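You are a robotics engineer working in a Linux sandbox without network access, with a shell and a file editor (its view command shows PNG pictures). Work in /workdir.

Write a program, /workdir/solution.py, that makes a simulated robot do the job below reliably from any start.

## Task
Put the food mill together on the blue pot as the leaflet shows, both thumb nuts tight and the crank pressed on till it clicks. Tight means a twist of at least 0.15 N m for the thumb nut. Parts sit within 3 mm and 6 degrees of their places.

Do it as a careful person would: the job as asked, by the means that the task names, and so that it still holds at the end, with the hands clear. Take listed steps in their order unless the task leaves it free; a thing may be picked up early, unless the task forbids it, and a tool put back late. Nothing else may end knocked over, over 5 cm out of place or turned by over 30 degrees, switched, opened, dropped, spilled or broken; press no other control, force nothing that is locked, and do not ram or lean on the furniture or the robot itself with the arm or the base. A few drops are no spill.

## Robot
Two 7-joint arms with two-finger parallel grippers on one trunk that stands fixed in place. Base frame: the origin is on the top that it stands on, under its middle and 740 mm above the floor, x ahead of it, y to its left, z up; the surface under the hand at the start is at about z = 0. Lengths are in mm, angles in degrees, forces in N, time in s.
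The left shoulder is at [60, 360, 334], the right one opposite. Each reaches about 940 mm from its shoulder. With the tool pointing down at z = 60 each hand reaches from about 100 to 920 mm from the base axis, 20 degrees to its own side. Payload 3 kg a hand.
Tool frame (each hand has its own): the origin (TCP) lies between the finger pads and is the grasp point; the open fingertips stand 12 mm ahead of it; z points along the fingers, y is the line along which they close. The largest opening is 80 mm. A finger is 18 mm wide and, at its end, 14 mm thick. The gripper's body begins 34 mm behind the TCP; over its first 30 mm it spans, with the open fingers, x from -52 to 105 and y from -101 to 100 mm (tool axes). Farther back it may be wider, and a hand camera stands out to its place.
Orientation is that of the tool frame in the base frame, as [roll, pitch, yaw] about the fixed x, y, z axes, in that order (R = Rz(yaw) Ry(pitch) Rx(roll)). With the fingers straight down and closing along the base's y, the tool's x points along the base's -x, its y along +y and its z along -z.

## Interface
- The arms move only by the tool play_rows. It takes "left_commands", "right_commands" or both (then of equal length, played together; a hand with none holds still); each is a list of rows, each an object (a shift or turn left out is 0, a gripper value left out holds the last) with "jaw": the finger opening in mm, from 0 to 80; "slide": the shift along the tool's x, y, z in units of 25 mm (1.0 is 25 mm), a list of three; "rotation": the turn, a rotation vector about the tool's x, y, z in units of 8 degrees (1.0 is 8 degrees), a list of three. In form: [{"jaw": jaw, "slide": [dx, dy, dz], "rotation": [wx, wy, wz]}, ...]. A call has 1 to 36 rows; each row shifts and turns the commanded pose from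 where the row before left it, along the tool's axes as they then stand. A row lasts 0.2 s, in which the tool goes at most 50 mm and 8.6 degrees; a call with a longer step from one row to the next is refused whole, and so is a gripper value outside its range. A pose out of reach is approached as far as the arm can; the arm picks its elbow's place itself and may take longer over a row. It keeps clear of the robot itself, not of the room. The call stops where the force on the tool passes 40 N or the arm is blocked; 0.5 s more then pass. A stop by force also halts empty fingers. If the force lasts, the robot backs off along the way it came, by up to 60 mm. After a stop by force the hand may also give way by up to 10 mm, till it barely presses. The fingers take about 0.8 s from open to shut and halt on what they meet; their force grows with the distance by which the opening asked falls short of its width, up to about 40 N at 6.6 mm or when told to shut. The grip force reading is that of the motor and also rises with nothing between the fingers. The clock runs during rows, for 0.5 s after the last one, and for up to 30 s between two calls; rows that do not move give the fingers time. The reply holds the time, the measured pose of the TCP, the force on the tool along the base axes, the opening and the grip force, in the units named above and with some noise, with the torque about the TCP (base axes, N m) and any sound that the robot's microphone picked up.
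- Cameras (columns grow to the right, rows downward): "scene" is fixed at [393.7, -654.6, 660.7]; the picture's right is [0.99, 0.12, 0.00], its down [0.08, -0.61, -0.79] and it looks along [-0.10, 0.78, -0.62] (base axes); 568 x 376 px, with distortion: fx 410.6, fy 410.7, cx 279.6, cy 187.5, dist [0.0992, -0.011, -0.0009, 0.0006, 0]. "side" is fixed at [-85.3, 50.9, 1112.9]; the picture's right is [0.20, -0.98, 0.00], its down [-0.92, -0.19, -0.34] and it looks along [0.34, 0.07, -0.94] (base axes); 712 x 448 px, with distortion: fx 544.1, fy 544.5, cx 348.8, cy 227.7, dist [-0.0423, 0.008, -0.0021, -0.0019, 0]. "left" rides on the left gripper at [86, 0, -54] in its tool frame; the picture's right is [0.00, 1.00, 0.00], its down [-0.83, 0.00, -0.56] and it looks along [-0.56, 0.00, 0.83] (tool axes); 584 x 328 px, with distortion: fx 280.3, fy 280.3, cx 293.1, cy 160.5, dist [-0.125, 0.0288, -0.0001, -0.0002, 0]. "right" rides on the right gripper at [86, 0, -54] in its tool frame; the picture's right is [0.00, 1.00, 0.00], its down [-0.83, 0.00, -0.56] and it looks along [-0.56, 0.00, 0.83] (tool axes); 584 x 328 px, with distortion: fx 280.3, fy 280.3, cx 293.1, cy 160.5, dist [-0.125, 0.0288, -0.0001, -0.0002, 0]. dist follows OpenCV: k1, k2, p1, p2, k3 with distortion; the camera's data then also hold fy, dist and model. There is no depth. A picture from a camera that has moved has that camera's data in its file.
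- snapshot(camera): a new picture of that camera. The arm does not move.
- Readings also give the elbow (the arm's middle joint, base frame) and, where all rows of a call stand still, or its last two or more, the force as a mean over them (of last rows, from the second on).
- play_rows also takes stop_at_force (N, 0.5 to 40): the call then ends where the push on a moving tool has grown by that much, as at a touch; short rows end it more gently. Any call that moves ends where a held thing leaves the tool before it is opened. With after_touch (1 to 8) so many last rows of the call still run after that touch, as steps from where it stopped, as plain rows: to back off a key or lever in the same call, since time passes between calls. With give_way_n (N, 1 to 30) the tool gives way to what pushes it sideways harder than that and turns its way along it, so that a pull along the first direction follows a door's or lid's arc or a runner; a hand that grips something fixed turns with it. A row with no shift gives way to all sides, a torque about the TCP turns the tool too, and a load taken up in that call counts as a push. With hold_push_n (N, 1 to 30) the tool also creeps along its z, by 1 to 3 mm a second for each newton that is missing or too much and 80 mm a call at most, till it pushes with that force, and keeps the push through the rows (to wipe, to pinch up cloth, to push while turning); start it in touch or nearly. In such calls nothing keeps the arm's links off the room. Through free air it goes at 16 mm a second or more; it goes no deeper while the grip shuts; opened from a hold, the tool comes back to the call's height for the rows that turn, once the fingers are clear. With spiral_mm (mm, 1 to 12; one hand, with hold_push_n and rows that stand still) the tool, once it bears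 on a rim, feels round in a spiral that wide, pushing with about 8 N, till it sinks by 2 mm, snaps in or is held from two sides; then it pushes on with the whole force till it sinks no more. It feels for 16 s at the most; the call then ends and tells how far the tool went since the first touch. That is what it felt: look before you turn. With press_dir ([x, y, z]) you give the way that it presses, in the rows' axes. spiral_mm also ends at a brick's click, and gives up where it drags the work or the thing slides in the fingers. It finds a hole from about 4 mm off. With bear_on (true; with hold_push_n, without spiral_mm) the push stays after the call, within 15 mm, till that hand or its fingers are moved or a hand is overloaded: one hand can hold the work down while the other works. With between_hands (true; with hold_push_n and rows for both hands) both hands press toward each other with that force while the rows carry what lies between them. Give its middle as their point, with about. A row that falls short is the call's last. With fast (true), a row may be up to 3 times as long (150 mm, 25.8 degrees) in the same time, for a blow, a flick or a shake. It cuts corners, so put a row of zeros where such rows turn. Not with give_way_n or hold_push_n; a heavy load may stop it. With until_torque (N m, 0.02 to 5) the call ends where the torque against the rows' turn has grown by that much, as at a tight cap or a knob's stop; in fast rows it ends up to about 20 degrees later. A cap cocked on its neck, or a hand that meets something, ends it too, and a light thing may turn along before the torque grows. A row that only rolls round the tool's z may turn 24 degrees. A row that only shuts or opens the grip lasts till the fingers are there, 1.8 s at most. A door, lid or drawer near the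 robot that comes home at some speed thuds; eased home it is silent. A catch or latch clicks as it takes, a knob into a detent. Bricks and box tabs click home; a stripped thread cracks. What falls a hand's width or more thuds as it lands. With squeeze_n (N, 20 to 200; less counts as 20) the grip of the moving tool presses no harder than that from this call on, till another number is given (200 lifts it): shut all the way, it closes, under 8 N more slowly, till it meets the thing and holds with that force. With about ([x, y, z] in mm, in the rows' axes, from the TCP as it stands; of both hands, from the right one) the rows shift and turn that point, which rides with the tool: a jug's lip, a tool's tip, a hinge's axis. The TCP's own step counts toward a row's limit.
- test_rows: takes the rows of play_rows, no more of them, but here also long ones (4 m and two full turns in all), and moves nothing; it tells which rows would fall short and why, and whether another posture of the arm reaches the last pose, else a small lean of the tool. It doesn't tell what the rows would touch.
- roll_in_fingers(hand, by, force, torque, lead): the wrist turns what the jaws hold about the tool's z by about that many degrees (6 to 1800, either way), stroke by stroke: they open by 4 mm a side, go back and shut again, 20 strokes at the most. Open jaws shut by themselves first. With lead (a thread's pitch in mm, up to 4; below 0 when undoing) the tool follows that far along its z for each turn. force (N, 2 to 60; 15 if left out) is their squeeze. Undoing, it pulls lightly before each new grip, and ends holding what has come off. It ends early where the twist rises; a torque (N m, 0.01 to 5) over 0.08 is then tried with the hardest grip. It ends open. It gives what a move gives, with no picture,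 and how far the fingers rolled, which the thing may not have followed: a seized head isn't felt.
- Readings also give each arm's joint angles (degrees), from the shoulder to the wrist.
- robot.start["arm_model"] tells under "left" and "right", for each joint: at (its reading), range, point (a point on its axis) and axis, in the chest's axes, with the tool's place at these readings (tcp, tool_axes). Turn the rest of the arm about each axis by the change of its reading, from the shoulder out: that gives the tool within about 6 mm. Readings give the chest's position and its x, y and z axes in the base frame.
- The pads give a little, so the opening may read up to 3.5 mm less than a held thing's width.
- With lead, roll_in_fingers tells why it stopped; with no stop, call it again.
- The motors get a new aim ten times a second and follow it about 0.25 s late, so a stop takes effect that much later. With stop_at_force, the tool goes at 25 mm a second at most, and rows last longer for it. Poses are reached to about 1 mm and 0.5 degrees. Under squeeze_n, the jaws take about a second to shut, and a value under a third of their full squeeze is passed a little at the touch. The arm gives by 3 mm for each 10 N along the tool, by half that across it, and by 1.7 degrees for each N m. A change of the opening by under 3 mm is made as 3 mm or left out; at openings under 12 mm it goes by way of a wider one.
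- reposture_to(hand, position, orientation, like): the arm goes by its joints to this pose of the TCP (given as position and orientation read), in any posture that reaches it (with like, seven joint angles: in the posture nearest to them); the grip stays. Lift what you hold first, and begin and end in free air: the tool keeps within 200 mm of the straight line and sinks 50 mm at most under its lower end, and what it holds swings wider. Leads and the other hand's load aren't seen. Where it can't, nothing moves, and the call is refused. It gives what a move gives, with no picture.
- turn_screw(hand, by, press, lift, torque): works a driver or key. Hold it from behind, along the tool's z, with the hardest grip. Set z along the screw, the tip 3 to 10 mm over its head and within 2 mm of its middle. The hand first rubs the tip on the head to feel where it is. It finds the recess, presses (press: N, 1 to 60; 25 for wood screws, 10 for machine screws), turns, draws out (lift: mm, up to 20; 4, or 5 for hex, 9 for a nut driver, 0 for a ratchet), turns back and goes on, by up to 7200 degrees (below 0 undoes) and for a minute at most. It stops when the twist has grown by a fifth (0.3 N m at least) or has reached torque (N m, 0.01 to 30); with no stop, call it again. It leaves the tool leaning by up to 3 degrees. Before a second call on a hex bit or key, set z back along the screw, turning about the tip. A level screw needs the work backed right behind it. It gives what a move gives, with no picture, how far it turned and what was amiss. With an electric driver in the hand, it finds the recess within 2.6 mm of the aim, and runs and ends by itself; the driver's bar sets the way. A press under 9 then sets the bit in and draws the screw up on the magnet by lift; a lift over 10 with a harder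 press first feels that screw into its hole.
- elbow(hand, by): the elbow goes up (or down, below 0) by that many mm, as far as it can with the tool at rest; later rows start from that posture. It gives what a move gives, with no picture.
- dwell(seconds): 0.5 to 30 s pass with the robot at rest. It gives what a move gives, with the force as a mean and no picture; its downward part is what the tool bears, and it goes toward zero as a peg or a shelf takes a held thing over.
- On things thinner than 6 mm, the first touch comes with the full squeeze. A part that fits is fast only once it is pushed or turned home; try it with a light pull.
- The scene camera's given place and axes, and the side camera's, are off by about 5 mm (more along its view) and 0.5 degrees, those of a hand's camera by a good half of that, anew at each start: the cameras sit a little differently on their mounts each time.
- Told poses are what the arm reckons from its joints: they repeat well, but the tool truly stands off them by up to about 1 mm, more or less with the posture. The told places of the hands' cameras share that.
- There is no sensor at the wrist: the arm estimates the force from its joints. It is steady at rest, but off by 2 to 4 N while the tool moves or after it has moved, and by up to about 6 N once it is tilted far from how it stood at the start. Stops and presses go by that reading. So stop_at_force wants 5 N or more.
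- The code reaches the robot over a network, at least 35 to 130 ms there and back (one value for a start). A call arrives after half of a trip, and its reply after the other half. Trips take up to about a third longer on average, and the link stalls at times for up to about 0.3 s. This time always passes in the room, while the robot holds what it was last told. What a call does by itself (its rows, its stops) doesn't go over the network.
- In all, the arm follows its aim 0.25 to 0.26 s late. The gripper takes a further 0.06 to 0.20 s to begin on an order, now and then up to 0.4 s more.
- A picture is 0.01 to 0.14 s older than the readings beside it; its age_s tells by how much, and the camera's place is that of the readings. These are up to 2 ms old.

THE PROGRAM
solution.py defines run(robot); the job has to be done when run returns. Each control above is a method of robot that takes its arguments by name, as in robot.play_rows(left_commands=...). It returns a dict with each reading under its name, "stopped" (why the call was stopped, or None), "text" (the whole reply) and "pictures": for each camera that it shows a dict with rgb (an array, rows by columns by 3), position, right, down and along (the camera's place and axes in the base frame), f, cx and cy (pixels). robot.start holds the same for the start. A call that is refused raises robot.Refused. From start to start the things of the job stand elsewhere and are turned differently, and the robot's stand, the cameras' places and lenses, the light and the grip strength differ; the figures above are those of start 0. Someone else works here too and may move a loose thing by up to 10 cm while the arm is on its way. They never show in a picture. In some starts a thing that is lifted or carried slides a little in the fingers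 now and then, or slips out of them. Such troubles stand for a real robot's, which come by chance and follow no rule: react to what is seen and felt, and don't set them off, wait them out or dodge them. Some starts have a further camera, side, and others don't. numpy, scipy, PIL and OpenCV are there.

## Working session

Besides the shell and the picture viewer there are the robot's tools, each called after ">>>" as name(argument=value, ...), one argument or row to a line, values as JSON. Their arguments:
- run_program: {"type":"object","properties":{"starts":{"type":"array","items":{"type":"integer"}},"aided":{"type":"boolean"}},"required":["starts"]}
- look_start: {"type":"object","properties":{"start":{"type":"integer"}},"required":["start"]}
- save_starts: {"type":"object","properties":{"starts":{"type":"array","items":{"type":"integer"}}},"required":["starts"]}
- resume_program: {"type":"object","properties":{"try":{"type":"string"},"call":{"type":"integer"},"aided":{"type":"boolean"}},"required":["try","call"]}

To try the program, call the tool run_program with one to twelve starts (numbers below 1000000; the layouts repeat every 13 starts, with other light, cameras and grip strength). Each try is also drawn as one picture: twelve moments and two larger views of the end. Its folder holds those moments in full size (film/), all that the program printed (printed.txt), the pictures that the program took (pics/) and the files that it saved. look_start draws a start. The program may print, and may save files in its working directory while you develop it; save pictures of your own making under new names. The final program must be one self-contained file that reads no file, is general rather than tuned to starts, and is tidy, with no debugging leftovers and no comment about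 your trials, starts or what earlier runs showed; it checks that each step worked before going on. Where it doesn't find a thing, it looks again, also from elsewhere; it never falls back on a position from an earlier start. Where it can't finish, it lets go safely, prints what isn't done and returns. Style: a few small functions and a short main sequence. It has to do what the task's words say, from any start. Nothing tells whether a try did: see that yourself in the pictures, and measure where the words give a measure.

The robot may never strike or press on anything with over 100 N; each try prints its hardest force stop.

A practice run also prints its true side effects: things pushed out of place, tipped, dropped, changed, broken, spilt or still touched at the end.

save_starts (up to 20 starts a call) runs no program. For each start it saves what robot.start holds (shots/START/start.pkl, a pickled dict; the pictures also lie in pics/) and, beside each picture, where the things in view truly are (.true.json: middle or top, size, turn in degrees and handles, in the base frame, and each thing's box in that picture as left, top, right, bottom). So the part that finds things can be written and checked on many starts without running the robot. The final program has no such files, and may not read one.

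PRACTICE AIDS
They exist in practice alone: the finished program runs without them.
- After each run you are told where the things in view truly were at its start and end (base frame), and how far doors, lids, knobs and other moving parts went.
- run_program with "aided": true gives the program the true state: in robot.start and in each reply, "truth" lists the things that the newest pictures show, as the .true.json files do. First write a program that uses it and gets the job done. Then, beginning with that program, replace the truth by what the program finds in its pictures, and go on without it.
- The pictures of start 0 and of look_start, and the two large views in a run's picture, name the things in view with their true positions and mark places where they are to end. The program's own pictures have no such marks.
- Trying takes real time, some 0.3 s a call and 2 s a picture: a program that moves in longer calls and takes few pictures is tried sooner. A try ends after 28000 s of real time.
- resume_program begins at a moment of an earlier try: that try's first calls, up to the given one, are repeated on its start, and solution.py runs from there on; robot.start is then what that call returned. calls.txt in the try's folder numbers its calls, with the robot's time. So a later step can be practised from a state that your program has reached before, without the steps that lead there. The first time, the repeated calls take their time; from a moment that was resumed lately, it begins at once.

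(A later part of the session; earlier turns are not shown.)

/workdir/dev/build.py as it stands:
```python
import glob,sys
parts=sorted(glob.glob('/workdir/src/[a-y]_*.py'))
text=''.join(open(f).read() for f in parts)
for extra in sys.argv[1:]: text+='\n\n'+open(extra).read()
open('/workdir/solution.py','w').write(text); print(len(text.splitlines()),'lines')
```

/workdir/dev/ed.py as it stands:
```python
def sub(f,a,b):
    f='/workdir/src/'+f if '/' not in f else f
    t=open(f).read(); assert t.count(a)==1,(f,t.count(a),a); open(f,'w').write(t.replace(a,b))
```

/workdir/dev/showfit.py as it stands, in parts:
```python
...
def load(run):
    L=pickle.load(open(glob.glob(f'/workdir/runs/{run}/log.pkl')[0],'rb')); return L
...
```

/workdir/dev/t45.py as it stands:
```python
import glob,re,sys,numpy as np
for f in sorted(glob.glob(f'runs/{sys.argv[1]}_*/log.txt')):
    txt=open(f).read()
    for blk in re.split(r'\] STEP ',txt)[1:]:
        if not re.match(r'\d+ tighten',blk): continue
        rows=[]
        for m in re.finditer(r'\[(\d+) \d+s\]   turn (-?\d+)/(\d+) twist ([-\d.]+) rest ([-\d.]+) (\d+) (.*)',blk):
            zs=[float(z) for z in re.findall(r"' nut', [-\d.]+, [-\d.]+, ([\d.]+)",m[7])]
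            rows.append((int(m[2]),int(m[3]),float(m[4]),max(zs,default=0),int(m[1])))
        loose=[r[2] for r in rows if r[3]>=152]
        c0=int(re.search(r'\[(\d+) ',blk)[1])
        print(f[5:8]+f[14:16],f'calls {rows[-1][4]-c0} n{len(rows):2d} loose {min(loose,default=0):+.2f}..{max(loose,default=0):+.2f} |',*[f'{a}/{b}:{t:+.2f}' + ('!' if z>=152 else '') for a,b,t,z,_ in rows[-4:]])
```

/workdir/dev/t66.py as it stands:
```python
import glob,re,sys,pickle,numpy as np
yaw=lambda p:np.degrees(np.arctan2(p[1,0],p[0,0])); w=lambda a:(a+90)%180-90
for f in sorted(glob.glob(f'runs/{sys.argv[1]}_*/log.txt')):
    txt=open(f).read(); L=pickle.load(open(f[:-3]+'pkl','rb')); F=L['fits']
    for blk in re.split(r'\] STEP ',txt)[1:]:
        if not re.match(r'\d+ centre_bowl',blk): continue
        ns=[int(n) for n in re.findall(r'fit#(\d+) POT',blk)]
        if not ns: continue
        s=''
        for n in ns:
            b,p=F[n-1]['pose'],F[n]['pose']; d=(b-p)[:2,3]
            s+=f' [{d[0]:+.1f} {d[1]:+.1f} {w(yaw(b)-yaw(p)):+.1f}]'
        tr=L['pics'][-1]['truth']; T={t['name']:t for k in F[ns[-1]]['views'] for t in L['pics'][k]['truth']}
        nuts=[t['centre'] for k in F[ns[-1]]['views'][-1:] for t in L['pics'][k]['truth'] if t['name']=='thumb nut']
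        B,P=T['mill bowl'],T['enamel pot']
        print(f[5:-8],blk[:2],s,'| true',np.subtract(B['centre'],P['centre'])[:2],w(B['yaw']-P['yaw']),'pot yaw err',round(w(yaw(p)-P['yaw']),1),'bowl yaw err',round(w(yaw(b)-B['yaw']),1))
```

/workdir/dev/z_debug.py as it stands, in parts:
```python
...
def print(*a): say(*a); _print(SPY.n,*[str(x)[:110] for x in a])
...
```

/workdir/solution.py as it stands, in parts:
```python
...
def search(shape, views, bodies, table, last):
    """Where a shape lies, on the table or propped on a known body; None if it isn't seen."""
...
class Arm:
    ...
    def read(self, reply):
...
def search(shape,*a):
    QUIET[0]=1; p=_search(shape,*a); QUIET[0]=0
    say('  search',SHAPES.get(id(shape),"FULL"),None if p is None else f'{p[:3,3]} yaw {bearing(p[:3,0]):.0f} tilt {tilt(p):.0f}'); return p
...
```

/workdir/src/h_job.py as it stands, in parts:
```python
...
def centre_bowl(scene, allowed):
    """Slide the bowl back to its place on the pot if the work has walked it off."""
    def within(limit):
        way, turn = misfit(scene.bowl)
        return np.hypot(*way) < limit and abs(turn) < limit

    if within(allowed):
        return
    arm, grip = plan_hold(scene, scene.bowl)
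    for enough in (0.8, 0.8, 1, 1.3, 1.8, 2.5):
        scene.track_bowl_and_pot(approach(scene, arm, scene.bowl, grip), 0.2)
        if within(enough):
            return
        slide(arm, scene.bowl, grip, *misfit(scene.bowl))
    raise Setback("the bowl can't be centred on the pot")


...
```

>>> run_program(
  starts=[303,304,305,306,307,308,309,310,311,312,313,314],
  aided=true,
)

```text
start 303: the program ran to its end; ended at 1905 s after 912 calls; force stops 0; side effects: none; picture: runs/052_start303/film.png
truly, at the start (base frame, mm): enamel pot middle [543.0, 151.0, 45.0], turned 105.0 degrees; mill bowl middle [871.0, 103.0, 48.0], turned -164.0 degrees; sieve disc middle [283.0, 296.0, 10.0], turned 154.0 degrees; mill paddle middle [133.0, -82.0, 52.0], turned -157.0 degrees; spacer sleeve middle [631.0, -86.0, 8.0], turned -19.0 degrees; cross bar middle [333.0, -45.0, 18.0], turned -176.0 degrees; thumb nut middle [101.0, 80.0, 8.0], turned 54.0 degrees; thumb nut middle [305.0, 127.0, 8.0], turned 76.0 degrees; mill crank middle [525.0, -41.0, 10.0], turned 113.0 degrees; leaflet middle [664.0, -269.0, 133.0], turned -169.0 degrees; bar rest middle [333.0, -45.0, 7.0], turned -176.0 degrees
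truly, at the end (base frame, mm): enamel pot middle [543.0, 151.0, 45.0], turned 105.0 degrees; mill bowl middle [543.0, 151.0, 108.0], turned 106.0 degrees; sieve disc middle [543.0, 151.0, 73.0], turned 141.0 degrees; mill paddle middle [541.0, 149.0, 120.0], turned -72.0 degrees; spacer sleeve middle [543.0, 152.0, 126.0], turned -1.0 degrees; cross bar middle [543.0, 152.0, 139.0], turned -74.0 degrees; thumb nut middle [516.0, 245.0, 151.0], turned 104.0 degrees; thumb nut middle [571.0, 57.0, 151.0], turned 47.0 degrees; mill crank middle [533.0, 182.0, 179.0], turned 107.0 degrees
790 Setback: the crank slipped out of the fingers
912 The mill is together.
912 END real 2812 cpu 254

start 304: the program ran to its end; ended at 1698 s after 884 calls; force stops 0; side effects: none; picture: runs/052_start304/film.png
truly, at the start (base frame, mm): enamel pot middle [473.0, -48.0, 45.0], turned -92.0 degrees; mill bowl middle [470.0, -321.0, 48.0], turned -107.0 degrees; sieve disc middle [654.0, 218.0, 10.0], turned 18.0 degrees; mill paddle middle [342.0, 388.0, 52.0], turned 149.0 degrees; spacer sleeve middle [444.0, 208.0, 8.0], turned -23.0 degrees; cross bar middle [350.0, 200.0, 18.0], turned 88.0 degrees; thumb nut middle [544.0, 224.0, 8.0], turned 57.0 degrees; thumb nut middle [610.0, 115.0, 8.0], turned 164.0 degrees; mill crank middle [601.0, 348.0, 10.0], turned -30.0 degrees; bar rest middle [350.0, 200.0, 7.0], turned 88.0 degrees
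truly, at the end (base frame, mm): enamel pot middle [473.0, -47.0, 45.0], turned -92.0 degrees; mill bowl middle [473.0, -47.0, 108.0], turned -91.0 degrees; sieve disc middle [475.0, -46.0, 73.0], turned -21.0 degrees; mill paddle middle [477.0, -44.0, 120.0], turned 89.0 degrees; spacer sleeve middle [475.0, -46.0, 126.0], turned -74.0 degrees; cross bar middle [474.0, -47.0, 139.0], turned 88.0 degrees; thumb nut middle [476.0, 51.0, 151.0], turned -3.0 degrees; thumb nut middle [471.0, -145.0, 151.0], turned 114.0 degrees; mill crank middle [476.0, -16.0, 179.0], turned 88.0 degrees
884 The mill is together.
884 END real 2608 cpu 230

start 305: the program ran to its end; ended at 1732 s after 865 calls; force stops 0; side effects: none; picture: runs/052_start305/film.png
truly, at the start (base frame, mm): enamel pot middle [524.0, 20.0, 45.0], turned 20.0 degrees; mill bowl middle [572.0, -281.0, 48.0], turned -7.0 degrees; sieve disc middle [512.0, 228.0, 10.0], turned 85.0 degrees; mill paddle middle [356.0, 488.0, 52.0], turned -155.0 degrees; spacer sleeve middle [634.0, 248.0, 8.0], turned -121.0 degrees; cross bar middle [311.0, 284.0, 18.0], turned 80.0 degrees; thumb nut middle [348.0, 112.0, 8.0], turned 37.0 degrees; thumb nut middle [707.0, 308.0, 8.0], turned -177.0 degrees; mill crank middle [543.0, 414.0, 10.0], turned 90.0 degrees; bar rest middle [311.0, 284.0, 7.0], turned 80.0 degrees
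truly, at the end (base frame, mm): enamel pot middle [524.0, 20.0, 45.0], turned 20.0 degrees; mill bowl middle [524.0, 20.0, 108.0], turned 19.0 degrees; sieve disc middle [524.0, 20.0, 73.0], turned 74.0 degrees; mill paddle middle [524.0, 22.0, 120.0], turned 141.0 degrees; spacer sleeve middle [525.0, 20.0, 126.0], turned -129.0 degrees; cross bar middle [524.0, 19.0, 139.0], turned 19.0 degrees; thumb nut middle [431.0, -12.0, 151.0], turned 0.0 degrees; thumb nut middle [617.0, 52.0, 151.0], turned 145.0 degrees; mill crank middle [554.0, 29.0, 179.0], turned 18.0 degrees
865 The mill is together.
865 END real 2630 cpu 224

start 306: the program ran to its end; ended at 2124 s after 1080 calls; force stops 0; side effects: none; picture: runs/052_start306/film.png
truly, at the start (base frame, mm): enamel pot middle [204.0, 196.0, 45.0], turned -83.0 degrees; mill bowl middle [290.0, 510.0, 48.0], turned -109.0 degrees; sieve disc middle [419.0, 220.0, 10.0], turned -162.0 degrees; mill paddle middle [293.0, -153.0, 52.0], turned -22.0 degrees; spacer sleeve middle [309.0, -312.0, 8.0], turned 102.0 degrees; cross bar middle [483.0, -76.0, 18.0], turned -89.0 degrees; thumb nut middle [396.0, -186.0, 8.0], turned 154.0 degrees; thumb nut middle [154.0, -173.0, 8.0], turned 94.0 degrees; mill crank middle [122.0, -19.0, 10.0], turned 135.0 degrees; leaflet middle [681.0, 139.0, 133.0], turned -100.0 degrees; bar rest middle [483.0, -76.0, 7.0], turned -89.0 degrees
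truly, at the end (base frame, mm): enamel pot middle [204.0, 197.0, 45.0], turned -82.0 degrees; mill bowl middle [204.0, 198.0, 108.0], turned -83.0 degrees; sieve disc middle [203.0, 198.0, 73.0], turned -156.0 degrees; mill paddle middle [204.0, 195.0, 120.0], turned -22.0 degrees; cross bar middle [203.0, 198.0, 139.0], turned -83.0 degrees; thumb nut middle [216.0, 101.0, 151.0], turned 174.0 degrees; mill crank middle [208.0, 167.0, 179.0], turned -82.0 degrees
236 Setback: the paddle isn't where it was
1080 The mill is together.
1080 END real 3100 cpu 388

start 307: the program ran to its end; ended at 1781 s after 897 calls; force stops 0; side effects: none; picture: runs/052_start307/film.png
truly, at the start (base frame, mm): enamel pot middle [357.0, -198.0, 45.0], turned -1.0 degrees; mill bowl middle [360.0, 116.0, 48.0], turned -8.0 degrees; sieve disc middle [194.0, -295.0, 10.0], turned -97.0 degrees; mill paddle middle [156.0, -654.0, 52.0], turned -57.0 degrees; spacer sleeve middle [242.0, -417.0, 8.0], turned -50.0 degrees; cross bar middle [408.0, -466.0, 18.0], turned -107.0 degrees; thumb nut middle [471.0, -191.0, 8.0], turned 91.0 degrees; thumb nut middle [526.0, -533.0, 8.0], turned 15.0 degrees; mill crank middle [307.0, -611.0, 10.0], turned 164.0 degrees; bar rest middle [408.0, -466.0, 7.0], turned -107.0 degrees; leaflet middle [671.0, -208.0, 133.0], turned -103.0 degrees
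truly, at the end (base frame, mm): enamel pot middle [357.0, -197.0, 45.0], turned -1.0 degrees; mill bowl middle [357.0, -198.0, 108.0], turned -1.0 degrees; sieve disc middle [356.0, -199.0, 73.0], turned -39.0 degrees; mill paddle middle [360.0, -198.0, 120.0], turned 60.0 degrees; spacer sleeve middle [357.0, -199.0, 126.0], turned 16.0 degrees; cross bar middle [357.0, -198.0, 139.0], turned -1.0 degrees; thumb nut middle [259.0, -196.0, 151.0], turned 43.0 degrees; thumb nut middle [455.0, -200.0, 151.0], turned 19.0 degrees; mill crank middle [326.0, -198.0, 179.0], turned 180.0 degrees; scrap tray middle [375.0, 930.0, 13.0], turned -90.0 degrees
897 The mill is together.
897 END real 2654 cpu 238

start 308: the program ran to its end; ended at 1718 s after 866 calls; force stops 0; side effects: none; picture: runs/052_start308/film.png
truly, at the start (base frame, mm): enamel pot middle [505.0, -18.0, 45.0], turned 3.0 degrees; mill bowl middle [441.0, -409.0, 48.0], turned -144.0 degrees; sieve disc middle [717.0, 91.0, 10.0], turned -154.0 degrees; mill paddle middle [504.0, 375.0, 52.0], turned -88.0 degrees; spacer sleeve middle [391.0, 147.0, 8.0], turned 61.0 degrees; cross bar middle [321.0, 171.0, 18.0], turned 90.0 degrees; thumb nut middle [386.0, 26.0, 8.0], turned -9.0 degrees; thumb nut middle [646.0, 197.0, 8.0], turned 25.0 degrees; mill crank middle [394.0, 389.0, 10.0], turned -138.0 degrees; bar rest middle [321.0, 171.0, 7.0], turned 90.0 degrees; leaflet middle [157.0, -47.0, 133.0], turned 90.0 degrees
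truly, at the end (base frame, mm): enamel pot middle [505.0, -18.0, 45.0], turned 4.0 degrees; mill bowl middle [505.0, -17.0, 108.0], turned -177.0 degrees; sieve disc middle [506.0, -18.0, 73.0], turned -180.0 degrees; mill paddle middle [502.0, -20.0, 120.0], turned -115.0 degrees; spacer sleeve middle [505.0, -19.0, 126.0], turned 36.0 degrees; cross bar middle [506.0, -18.0, 139.0], turned 3.0 degrees; thumb nut middle [603.0, -12.0, 151.0], turned -25.0 degrees; thumb nut middle [407.0, -23.0, 151.0], turned -16.0 degrees; mill crank middle [475.0, -20.0, 179.0], turned -176.0 degrees
866 The mill is together.
866 END real 2659 cpu 250

start 309: the program ran to its end; ended at 2042 s after 1045 calls; force stops 0; side effects: none; picture: runs/052_start309/film.png
truly, at the start (base frame, mm): enamel pot middle [318.0, -279.0, 45.0], turned 2.0 degrees; mill bowl middle [390.0, 38.0, 48.0], turned -167.0 degrees; sieve disc middle [200.0, -615.0, 10.0], turned 151.0 degrees; mill paddle middle [391.0, -683.0, 52.0], turned 165.0 degrees; spacer sleeve middle [521.0, -163.0, 8.0], turned -48.0 degrees; cross bar middle [472.0, -461.0, 18.0], turned -92.0 degrees; thumb nut middle [438.0, -213.0, 8.0], turned -123.0 degrees; thumb nut middle [551.0, -552.0, 8.0], turned 123.0 degrees; mill crank middle [290.0, -487.0, 10.0], turned 174.0 degrees; leaflet middle [686.0, -140.0, 133.0], turned -82.0 degrees; bar rest middle [472.0, -461.0, 7.0], turned -92.0 degrees
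truly, at the end (base frame, mm): enamel pot middle [318.0, -279.0, 45.0], turned 2.0 degrees; mill bowl middle [318.0, -280.0, 108.0], turned -178.0 degrees; sieve disc middle [317.0, -280.0, 73.0], turned -149.0 degrees; mill paddle middle [314.0, -281.0, 120.0], turned -117.0 degrees; spacer sleeve middle [317.0, -280.0, 126.0], turned -79.0 degrees; cross bar middle [317.0, -281.0, 139.0], turned 3.0 degrees; thumb nut middle [416.0, -276.0, 151.0], turned -139.0 degrees; thumb nut middle [220.0, -284.0, 151.0], turned 141.0 degrees; mill crank middle [286.0, -281.0, 179.0], turned -178.0 degrees; scrap tray middle [375.0, 930.0, 13.0], turned -90.0 degrees
480 Setback: the thumb nut slipped out of the fingers
530 Setback: the thumb nut lies another way
1045 The mill is together.
1045 END real 2985 cpu 335

start 310: the program ran to its end; ended at 1684 s after 834 calls; force stops 0; side effects: none; picture: runs/052_start310/film.png
truly, at the start (base frame, mm): enamel pot middle [281.0, 173.0, 45.0], turned -76.0 degrees; mill bowl middle [378.0, 428.0, 48.0], turned -88.0 degrees; sieve disc middle [209.0, -50.0, 10.0], turned -118.0 degrees; mill paddle middle [422.0, -262.0, 52.0], turned 38.0 degrees; spacer sleeve middle [474.0, 132.0, 8.0], turned 167.0 degrees; cross bar middle [425.0, -65.0, 18.0], turned -114.0 degrees; thumb nut middle [520.0, 270.0, 8.0], turned 142.0 degrees; thumb nut middle [117.0, -212.0, 8.0], turned 2.0 degrees; mill crank middle [253.0, -252.0, 10.0], turned 175.0 degrees; leaflet middle [692.0, 180.0, 133.0], turned -81.0 degrees; bar rest middle [425.0, -65.0, 7.0], turned -114.0 degrees
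truly, at the end (base frame, mm): enamel pot middle [281.0, 173.0, 45.0], turned -76.0 degrees; mill bowl middle [281.0, 173.0, 108.0], turned -76.0 degrees; sieve disc middle [281.0, 172.0, 73.0], turned -104.0 degrees; mill paddle middle [283.0, 174.0, 120.0], turned 104.0 degrees; spacer sleeve middle [281.0, 171.0, 126.0], turned -176.0 degrees; cross bar middle [281.0, 172.0, 139.0], turned -76.0 degrees; thumb nut middle [258.0, 268.0, 151.0], turned 135.0 degrees; thumb nut middle [304.0, 77.0, 151.0], turned -29.0 degrees; mill crank middle [289.0, 141.0, 179.0], turned -76.0 degrees
834 The mill is together.
834 END real 2641 cpu 246

start 311: the program ran to its end; ended at 1855 s after 958 calls; force stops 0; side effects: none; picture: runs/052_start311/film.png
truly, at the start (base frame, mm): enamel pot middle [266.0, 187.0, 45.0], turned -90.0 degrees; mill bowl middle [299.0, 504.0, 48.0], turned -123.0 degrees; sieve disc middle [280.0, -52.0, 10.0], turned -122.0 degrees; mill paddle middle [417.0, -272.0, 52.0], turned -128.0 degrees; spacer sleeve middle [338.0, 302.0, 8.0], turned 9.0 degrees; cross bar middle [532.0, -84.0, 18.0], turned -86.0 degrees; thumb nut middle [474.0, 186.0, 8.0], turned -137.0 degrees; thumb nut middle [353.0, 58.0, 8.0], turned 176.0 degrees; mill crank middle [131.0, -91.0, 10.0], turned -82.0 degrees; bar rest middle [532.0, -84.0, 7.0], turned -86.0 degrees; leaflet middle [636.0, 275.0, 133.0], turned -93.0 degrees
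truly, at the end (base frame, mm): enamel pot middle [266.0, 187.0, 45.0], turned -90.0 degrees; mill bowl middle [266.0, 188.0, 108.0], turned 90.0 degrees; sieve disc middle [266.0, 189.0, 73.0], turned -121.0 degrees; mill paddle middle [264.0, 185.0, 120.0], turned -89.0 degrees; spacer sleeve middle [266.0, 187.0, 126.0], turned 2.0 degrees; cross bar middle [266.0, 188.0, 139.0], turned -90.0 degrees; thumb nut middle [266.0, 90.0, 151.0], turned -118.0 degrees; thumb nut middle [266.0, 286.0, 151.0], turned 152.0 degrees; mill crank middle [266.0, 156.0, 179.0], turned -90.0 degrees
123 Setback: the paddle slipped out of the fingers
958 The mill is together.
958 END real 2821 cpu 305

start 312: the program ran to its end; ended at 1778 s after 867 calls; force stops 0; side effects: none; picture: runs/052_start312/film.png
truly, at the start (base frame, mm): enamel pot middle [183.0, 148.0, 45.0], turned -98.0 degrees; mill bowl middle [364.0, 452.0, 48.0], turned 78.0 degrees; sieve disc middle [72.0, -135.0, 10.0], turned 88.0 degrees; mill paddle middle [326.0, -172.0, 52.0], turned -10.0 degrees; spacer sleeve middle [350.0, 93.0, 8.0], turned -25.0 degrees; cross bar middle [507.0, 53.0, 18.0], turned -80.0 degrees; thumb nut middle [356.0, 22.0, 8.0], turned 136.0 degrees; thumb nut middle [432.0, -220.0, 8.0], turned -8.0 degrees; mill crank middle [165.0, -17.0, 10.0], turned 36.0 degrees; leaflet middle [671.0, 127.0, 133.0], turned -89.0 degrees; bar rest middle [507.0, 53.0, 7.0], turned -80.0 degrees
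truly, at the end (base frame, mm): enamel pot middle [183.0, 148.0, 45.0], turned -98.0 degrees; mill bowl middle [183.0, 149.0, 108.0], turned 83.0 degrees; sieve disc middle [183.0, 149.0, 73.0], turned -156.0 degrees; mill paddle middle [184.0, 146.0, 120.0], turned -17.0 degrees; spacer sleeve middle [182.0, 149.0, 126.0], turned 4.0 degrees; cross bar middle [182.0, 148.0, 139.0], turned -97.0 degrees; thumb nut middle [195.0, 246.0, 151.0], turned 144.0 degrees; thumb nut middle [170.0, 51.0, 151.0], turned 32.0 degrees; mill crank middle [186.0, 179.0, 179.0], turned 83.0 degrees
867 The mill is together.
867 END real 2783 cpu 304

start 313: the program ran to its end; ended at 1706 s after 828 calls; force stops 0; side effects: none; picture: runs/052_start313/film.png
truly, at the start (base frame, mm): enamel pot middle [405.0, 168.0, 45.0], turned -77.0 degrees; mill bowl middle [306.0, 512.0, 48.0], turned 21.0 degrees; sieve disc middle [158.0, -7.0, 10.0], turned -74.0 degrees; mill paddle middle [244.0, -284.0, 52.0], turned 62.0 degrees; spacer sleeve middle [299.0, -47.0, 8.0], turned -23.0 degrees; cross bar middle [416.0, -89.0, 18.0], turned -79.0 degrees; thumb nut middle [202.0, 157.0, 8.0], turned -1.0 degrees; thumb nut middle [494.0, -5.0, 8.0], turned 20.0 degrees; mill crank middle [304.0, -183.0, 10.0], turned 0.0 degrees; leaflet middle [689.0, 238.0, 133.0], turned -83.0 degrees; bar rest middle [416.0, -89.0, 7.0], turned -79.0 degrees
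truly, at the end (base frame, mm): enamel pot middle [405.0, 168.0, 45.0], turned -77.0 degrees; mill bowl middle [404.0, 167.0, 108.0], turned -77.0 degrees; sieve disc middle [403.0, 168.0, 73.0], turned -92.0 degrees; mill paddle middle [405.0, 171.0, 120.0], turned 103.0 degrees; spacer sleeve middle [403.0, 169.0, 126.0], turned -11.0 degrees; cross bar middle [404.0, 168.0, 139.0], turned -77.0 degrees; thumb nut middle [425.0, 72.0, 151.0], turned -36.0 degrees; thumb nut middle [382.0, 263.0, 151.0], turned 10.0 degrees; mill crank middle [397.0, 199.0, 179.0], turned 102.0 degrees
828 The mill is together.
828 END real 2700 cpu 268

start 314: the program ran to its end; ended at 1660 s after 818 calls; force stops 0; side effects: none; picture: runs/052_start314/film.png
truly, at the start (base frame, mm): enamel pot middle [468.0, 1.0, 45.0], turned 175.0 degrees; mill bowl middle [576.0, -336.0, 48.0], turned -65.0 degrees; sieve disc middle [625.0, 223.0, 10.0], turned -5.0 degrees; mill paddle middle [398.0, 463.0, 52.0], turned -5.0 degrees; spacer sleeve middle [691.0, 326.0, 8.0], turned -99.0 degrees; cross bar middle [340.0, 283.0, 18.0], turned 97.0 degrees; thumb nut middle [337.0, 48.0, 8.0], turned 116.0 degrees; thumb nut middle [518.0, 210.0, 8.0], turned -62.0 degrees; mill crank middle [609.0, 41.0, 10.0], turned -101.0 degrees; bar rest middle [340.0, 283.0, 7.0], turned 97.0 degrees; leaflet middle [185.0, -26.0, 133.0], turned 86.0 degrees
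truly, at the end (base frame, mm): enamel pot middle [468.0, 1.0, 45.0], turned 175.0 degrees; mill bowl middle [468.0, 1.0, 108.0], turned -5.0 degrees; sieve disc middle [469.0, 0.0, 73.0], turned -40.0 degrees; mill paddle middle [467.0, -2.0, 120.0], turned -65.0 degrees; spacer sleeve middle [468.0, 0.0, 126.0], turned -136.0 degrees; cross bar middle [468.0, 1.0, 139.0], turned -5.0 degrees; thumb nut middle [566.0, -8.0, 151.0], turned 123.0 degrees; thumb nut middle [370.0, 10.0, 151.0], turned -115.0 degrees; mill crank middle [436.0, 4.0, 179.0], turned 175.0 degrees
818 The mill is together.
818 END real 2601 cpu 241
```

```bash
cd /workdir; python dev/t66.py 052; python dev/t45.py 052; python - <<'E'
import pickle
L=pickle.load(open('runs/052_start306/log.pkl','rb'))
for t in L['pics'][-1]['truth']: print(t['name'],t['centre'],t.get('yaw'))
E
```

```text
052_start303 12  [-2.0 -0.7 -7.0] [-0.2 +0.8 +0.5] [+0.3 +0.1 +0.7] | true [0. 0.] 1.0 pot yaw err 0.5 bowl yaw err 0.3
052_start304 12  [+2.0 -0.0 -6.1] [-0.8 +1.0 -0.0] [+0.3 +0.4 +0.2] | true [0. 0.] 1.0 pot yaw err 0.2 bowl yaw err -0.5
052_start305 12  [-0.7 +3.1 -8.8] [+0.5 -0.8 -0.6] [-1.3 +1.3 -1.0] [-1.3 +0.8 -1.1] | true [-1.  0.] -1.0 pot yaw err -0.3 bowl yaw err -0.5
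052_start306 12  [+1.6 +0.3 -7.1] [-1.1 +0.1 -1.2] [+0.2 -0.1 -0.9] | true [0. 1.] -1.0 pot yaw err -0.6 bowl yaw err -0.5
052_start307 12  [+0.7 +1.3 -5.0] [-1.7 +1.1 -1.1] [+0.1 +0.4 -0.7] | true [ 0. -1.] 0.0 pot yaw err 0.2 bowl yaw err -0.5
052_start308 12  [-1.0 -1.3 -7.2] [+1.3 +0.4 -1.8] [+0.8 -0.8 -0.9] [+0.7 +0.3 -1.0] | true [0. 1.] -1.0 pot yaw err 0.0 bowl yaw err 0.0
052_start309 12  [+0.1 -2.8 -4.4] [+0.1 -0.4 -1.3] [-1.7 +1.2 -1.4] [-0.2 -0.1 -0.7] | true [ 0. -1.] 0.0 pot yaw err 0.7 bowl yaw err -0.0
052_start310 12  [+2.0 +1.5 -5.8] [+0.0 +1.0 -0.6] [+0.9 +0.8 -0.4] | true [0. 0.] 0.0 pot yaw err 0.3 bowl yaw err -0.1
052_start311 12  [-1.5 +0.5 -7.5] [+1.0 +0.8 -1.0] [+0.2 +1.7 -1.0] [+0.8 +1.4 -0.8] | true [0. 1.] 0.0 pot yaw err 0.4 bowl yaw err -0.3
052_start312 12  [+2.3 +0.9 -3.4] [-0.0 +0.0 +0.3] | true [-1.  0.] 1.0 pot yaw err 0.6 bowl yaw err -0.0
052_start313 12  [-0.2 -1.4 -6.6] [+0.9 +1.5 -1.2] [-0.7 -0.4 -0.0] | true [-1. -1.] 0.0 pot yaw err -0.5 bowl yaw err -0.5
052_start314 12  [+0.5 +2.9 -6.1] [+0.2 -0.1 -0.8] | true [0. 0.] 0.0 pot yaw err 0.3 bowl yaw err -0.4
05230 calls 193 n13 loose -0.05..+0.02 | 56/48:+0.01 44/48:-0.03 38/48:+0.20 13/31:+0.35
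05230 calls 192 n 9 loose -0.02..+0.01 | 25/48:+0.01! 46/48:+0.05 8/48:+0.13 9/48:+0.47
05230 calls 222 n25 loose -0.03..+0.03 | 16/48:-0.01 21/48:-0.02 28/48:+0.17 31/48:+0.40
05230 calls 199 n13 loose -0.03..+0.02 | 16/48:-0.02 16/48:-0.01 31/48:+0.18 10/48:+0.41
05230 calls 196 n13 loose -0.03..+0.02 | 34/48:-0.01 17/48:+0.19 10/48:+0.00 24/48:+0.53
05230 calls 186 n12 loose -0.02..+0.02 | 42/48:+0.00! 30/48:+0.02! 31/48:+0.01! 43/48:+0.43
05230 calls 238 n10 loose -0.02..+0.05 | 32/26:+0.05! 25/48:-0.02! 13/48:+0.16 20/48:+0.53
05230 calls 204 n18 loose -0.03..+0.03 | 44/48:-0.02! 49/48:+0.01 22/48:+0.21 24/48:+0.29
05230 calls 179 n 5 loose -0.03..-0.01 | 44/48:-0.03! 27/48:-0.02! 52/48:+0.23 9/48:+0.40
05230 calls 174 n 3 loose -0.01..-0.01 | 52/48:-0.01! 38/48:-0.01! 42/48:+0.32
05230 calls 183 n 6 loose -0.01..+0.02 | 39/48:+0.02! 38/48:-0.01! 22/48:+0.24 8/48:+0.32
05230 calls 184 n10 loose -0.04..+0.02 | 21/48:+0.02! 42/48:-0.02 48/48:+0.04 21/48:+0.27
05230 calls 208 n19 loose -0.03..+0.03 | 21/48:+0.02! 18/48:-0.02! 45/48:+0.15 10/27:+0.54
05230 calls 230 n22 loose -0.08..+0.12 | 17/48:+0.12! 22/48:+0.01 9/48:+0.25 9/48:+0.38
05231 calls 194 n14 loose -0.02..+0.04 | 20/48:-0.02! 17/48:-0.02 46/48:-0.03 55/48:+0.34
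05231 calls 194 n14 loose -0.02..+0.03 | 17/48:-0.02 50/48:+0.06 12/48:+0.11 10/48:+0.28
05231 calls 187 n10 loose -0.03..+0.04 | 41/48:+0.01! 19/48:+0.04! 17/24:+0.02! 9/24:+0.32
05231 calls 191 n11 loose -0.02..+0.03 | 23/48:-0.02! 27/48:+0.03! 23/48:+0.15 34/48:+0.45
05231 calls 193 n12 loose -0.03..+0.01 | 31/48:-0.01 47/48:+0.03 51/48:+0.25 8/48:+0.19
05231 calls 170 n 1 loose +0.00..+0.00 | 55/48:+0.35
05231 calls 182 n 5 loose -0.02..-0.02 | 37/48:-0.03 42/48:+0.02 43/48:+0.17 14/46:+0.34
05231 calls 182 n 5 loose -0.02..+0.02 | 29/48:-0.02! 17/48:+0.00 45/48:+0.24 9/48:+0.46
05231 calls 185 n 5 loose -0.01..+0.01 | 22/48:+0.01! 17/48:+0.00! 14/48:+0.20 10/48:+0.35
05231 calls 173 n 2 loose -0.01..-0.01 | 32/48:-0.01! 52/48:+0.29
enamel pot [204.0, 197.0, 45.0] -82.0
mill bowl [204.0, 198.0, 108.0] -83.0
sieve disc [203.0, 198.0, 73.0] -156.0
mill paddle [204.0, 195.0, 120.0] -22.0
spacer sleeve [203.0, 197.0, 126.0] 135.0
cross bar [203.0, 198.0, 139.0] -83.0
thumb nut [216.0, 101.0, 151.0] 174.0
thumb nut [192.0, 295.0, 151.0] 14.0
mill crank [208.0, 167.0, 179.0] -82.0
bar rest [483.0, -76.0, 7.0] -89.0
```

```bash
cd /workdir && cat > /tmp/e.py <<'E'
exec(open('dev/ed.py').read())
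sub('src/h_job.py','for enough in (0.8, 0.8, 1, 1.3, 1.8, 2.5):','for enough in (1, 1.1, 1.3, 1.6, 2, 2.5):')
E
python /tmp/e.py; python dev/build.py
python - <<'E'
import ast,re,collections
s=open('solution.py').read(); t=ast.parse(s)
names=collections.Counter(re.findall(r'\w+',s))
for n in ast.walk(t):
    if isinstance(n,(ast.FunctionDef,ast.ClassDef)) and names[n.name]<2: print('unused',n.name)
for n in t.body:
    if isinstance(n,ast.Assign):
        for x in ast.walk(n.targets[0]):
            if isinstance(x,ast.Name) and names[x.id]<2: print('unused',x.id)
print('longest functions',sorted([(n.end_lineno-n.lineno+1,n.name) for n in ast.walk(t) if isinstance(n,ast.FunctionDef)])[-6:])
print('long lines',sum(len(l)>100 for l in s.split('\n')))
print([l for l in s.split('\n') if re.search(r'\b(open\(|truth|pickle|debug|TODO|trial|earlier run)',l)])
print([l.strip() for l in s.split('\n') if 'print(' in l])
E
diff solution.py solution_051.py; grep -n "^\s*#" solution.py
```

```text
1531 lines
longest functions [(23, 'search'), (23, 'tighten'), (26, '__init__'), (26, 'refine'), (28, 'plan'), (29, 'guesses')]
long lines 0
[]
['print("Setback:", setback)', 'print("Not done: " + ", ".join(step[0] for step in steps) if steps else "The mill is together.")']
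1453c1453
<         return np.hypot(*way) < limit and abs(turn) < limit
---
>         return np.hypot(*way) < limit and abs(turn) < 1.7 * limit
1458c1458
<     for enough in (1, 1.1, 1.3, 1.6, 2, 2.5):
---
>     for enough in (1.2, 1.3, 1.4, 1.6, 2, 2.5):
27:# ---------------------------------------------------------------- poses
108:# ---------------------------------------------------------------- shapes
252:# ---------------------------------------------------------------- vision
257:# How far a thing may be off its expected pose: three shifts and three turns.
260:# A held thing may sit firm, or have slid, or have swung round the line between the pads.
396:# ---------------------------------------------------------------- searching the table
529:# ---------------------------------------------------------------- arms
585:    # -- moving
655:    # -- seeing
672:    # -- kinematics
760:# ---------------------------------------------------------------- the scene
762:# A seat lies at `point` of its base, at any of `turns` even turns. The part meets its
763:# `mate` `mouth` mm above the seat and is let go `drop` mm above it.
958:# ---------------------------------------------------------------- planning
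1169:# ---------------------------------------------------------------- handling
1290:# ---------------------------------------------------------------- the steps
```

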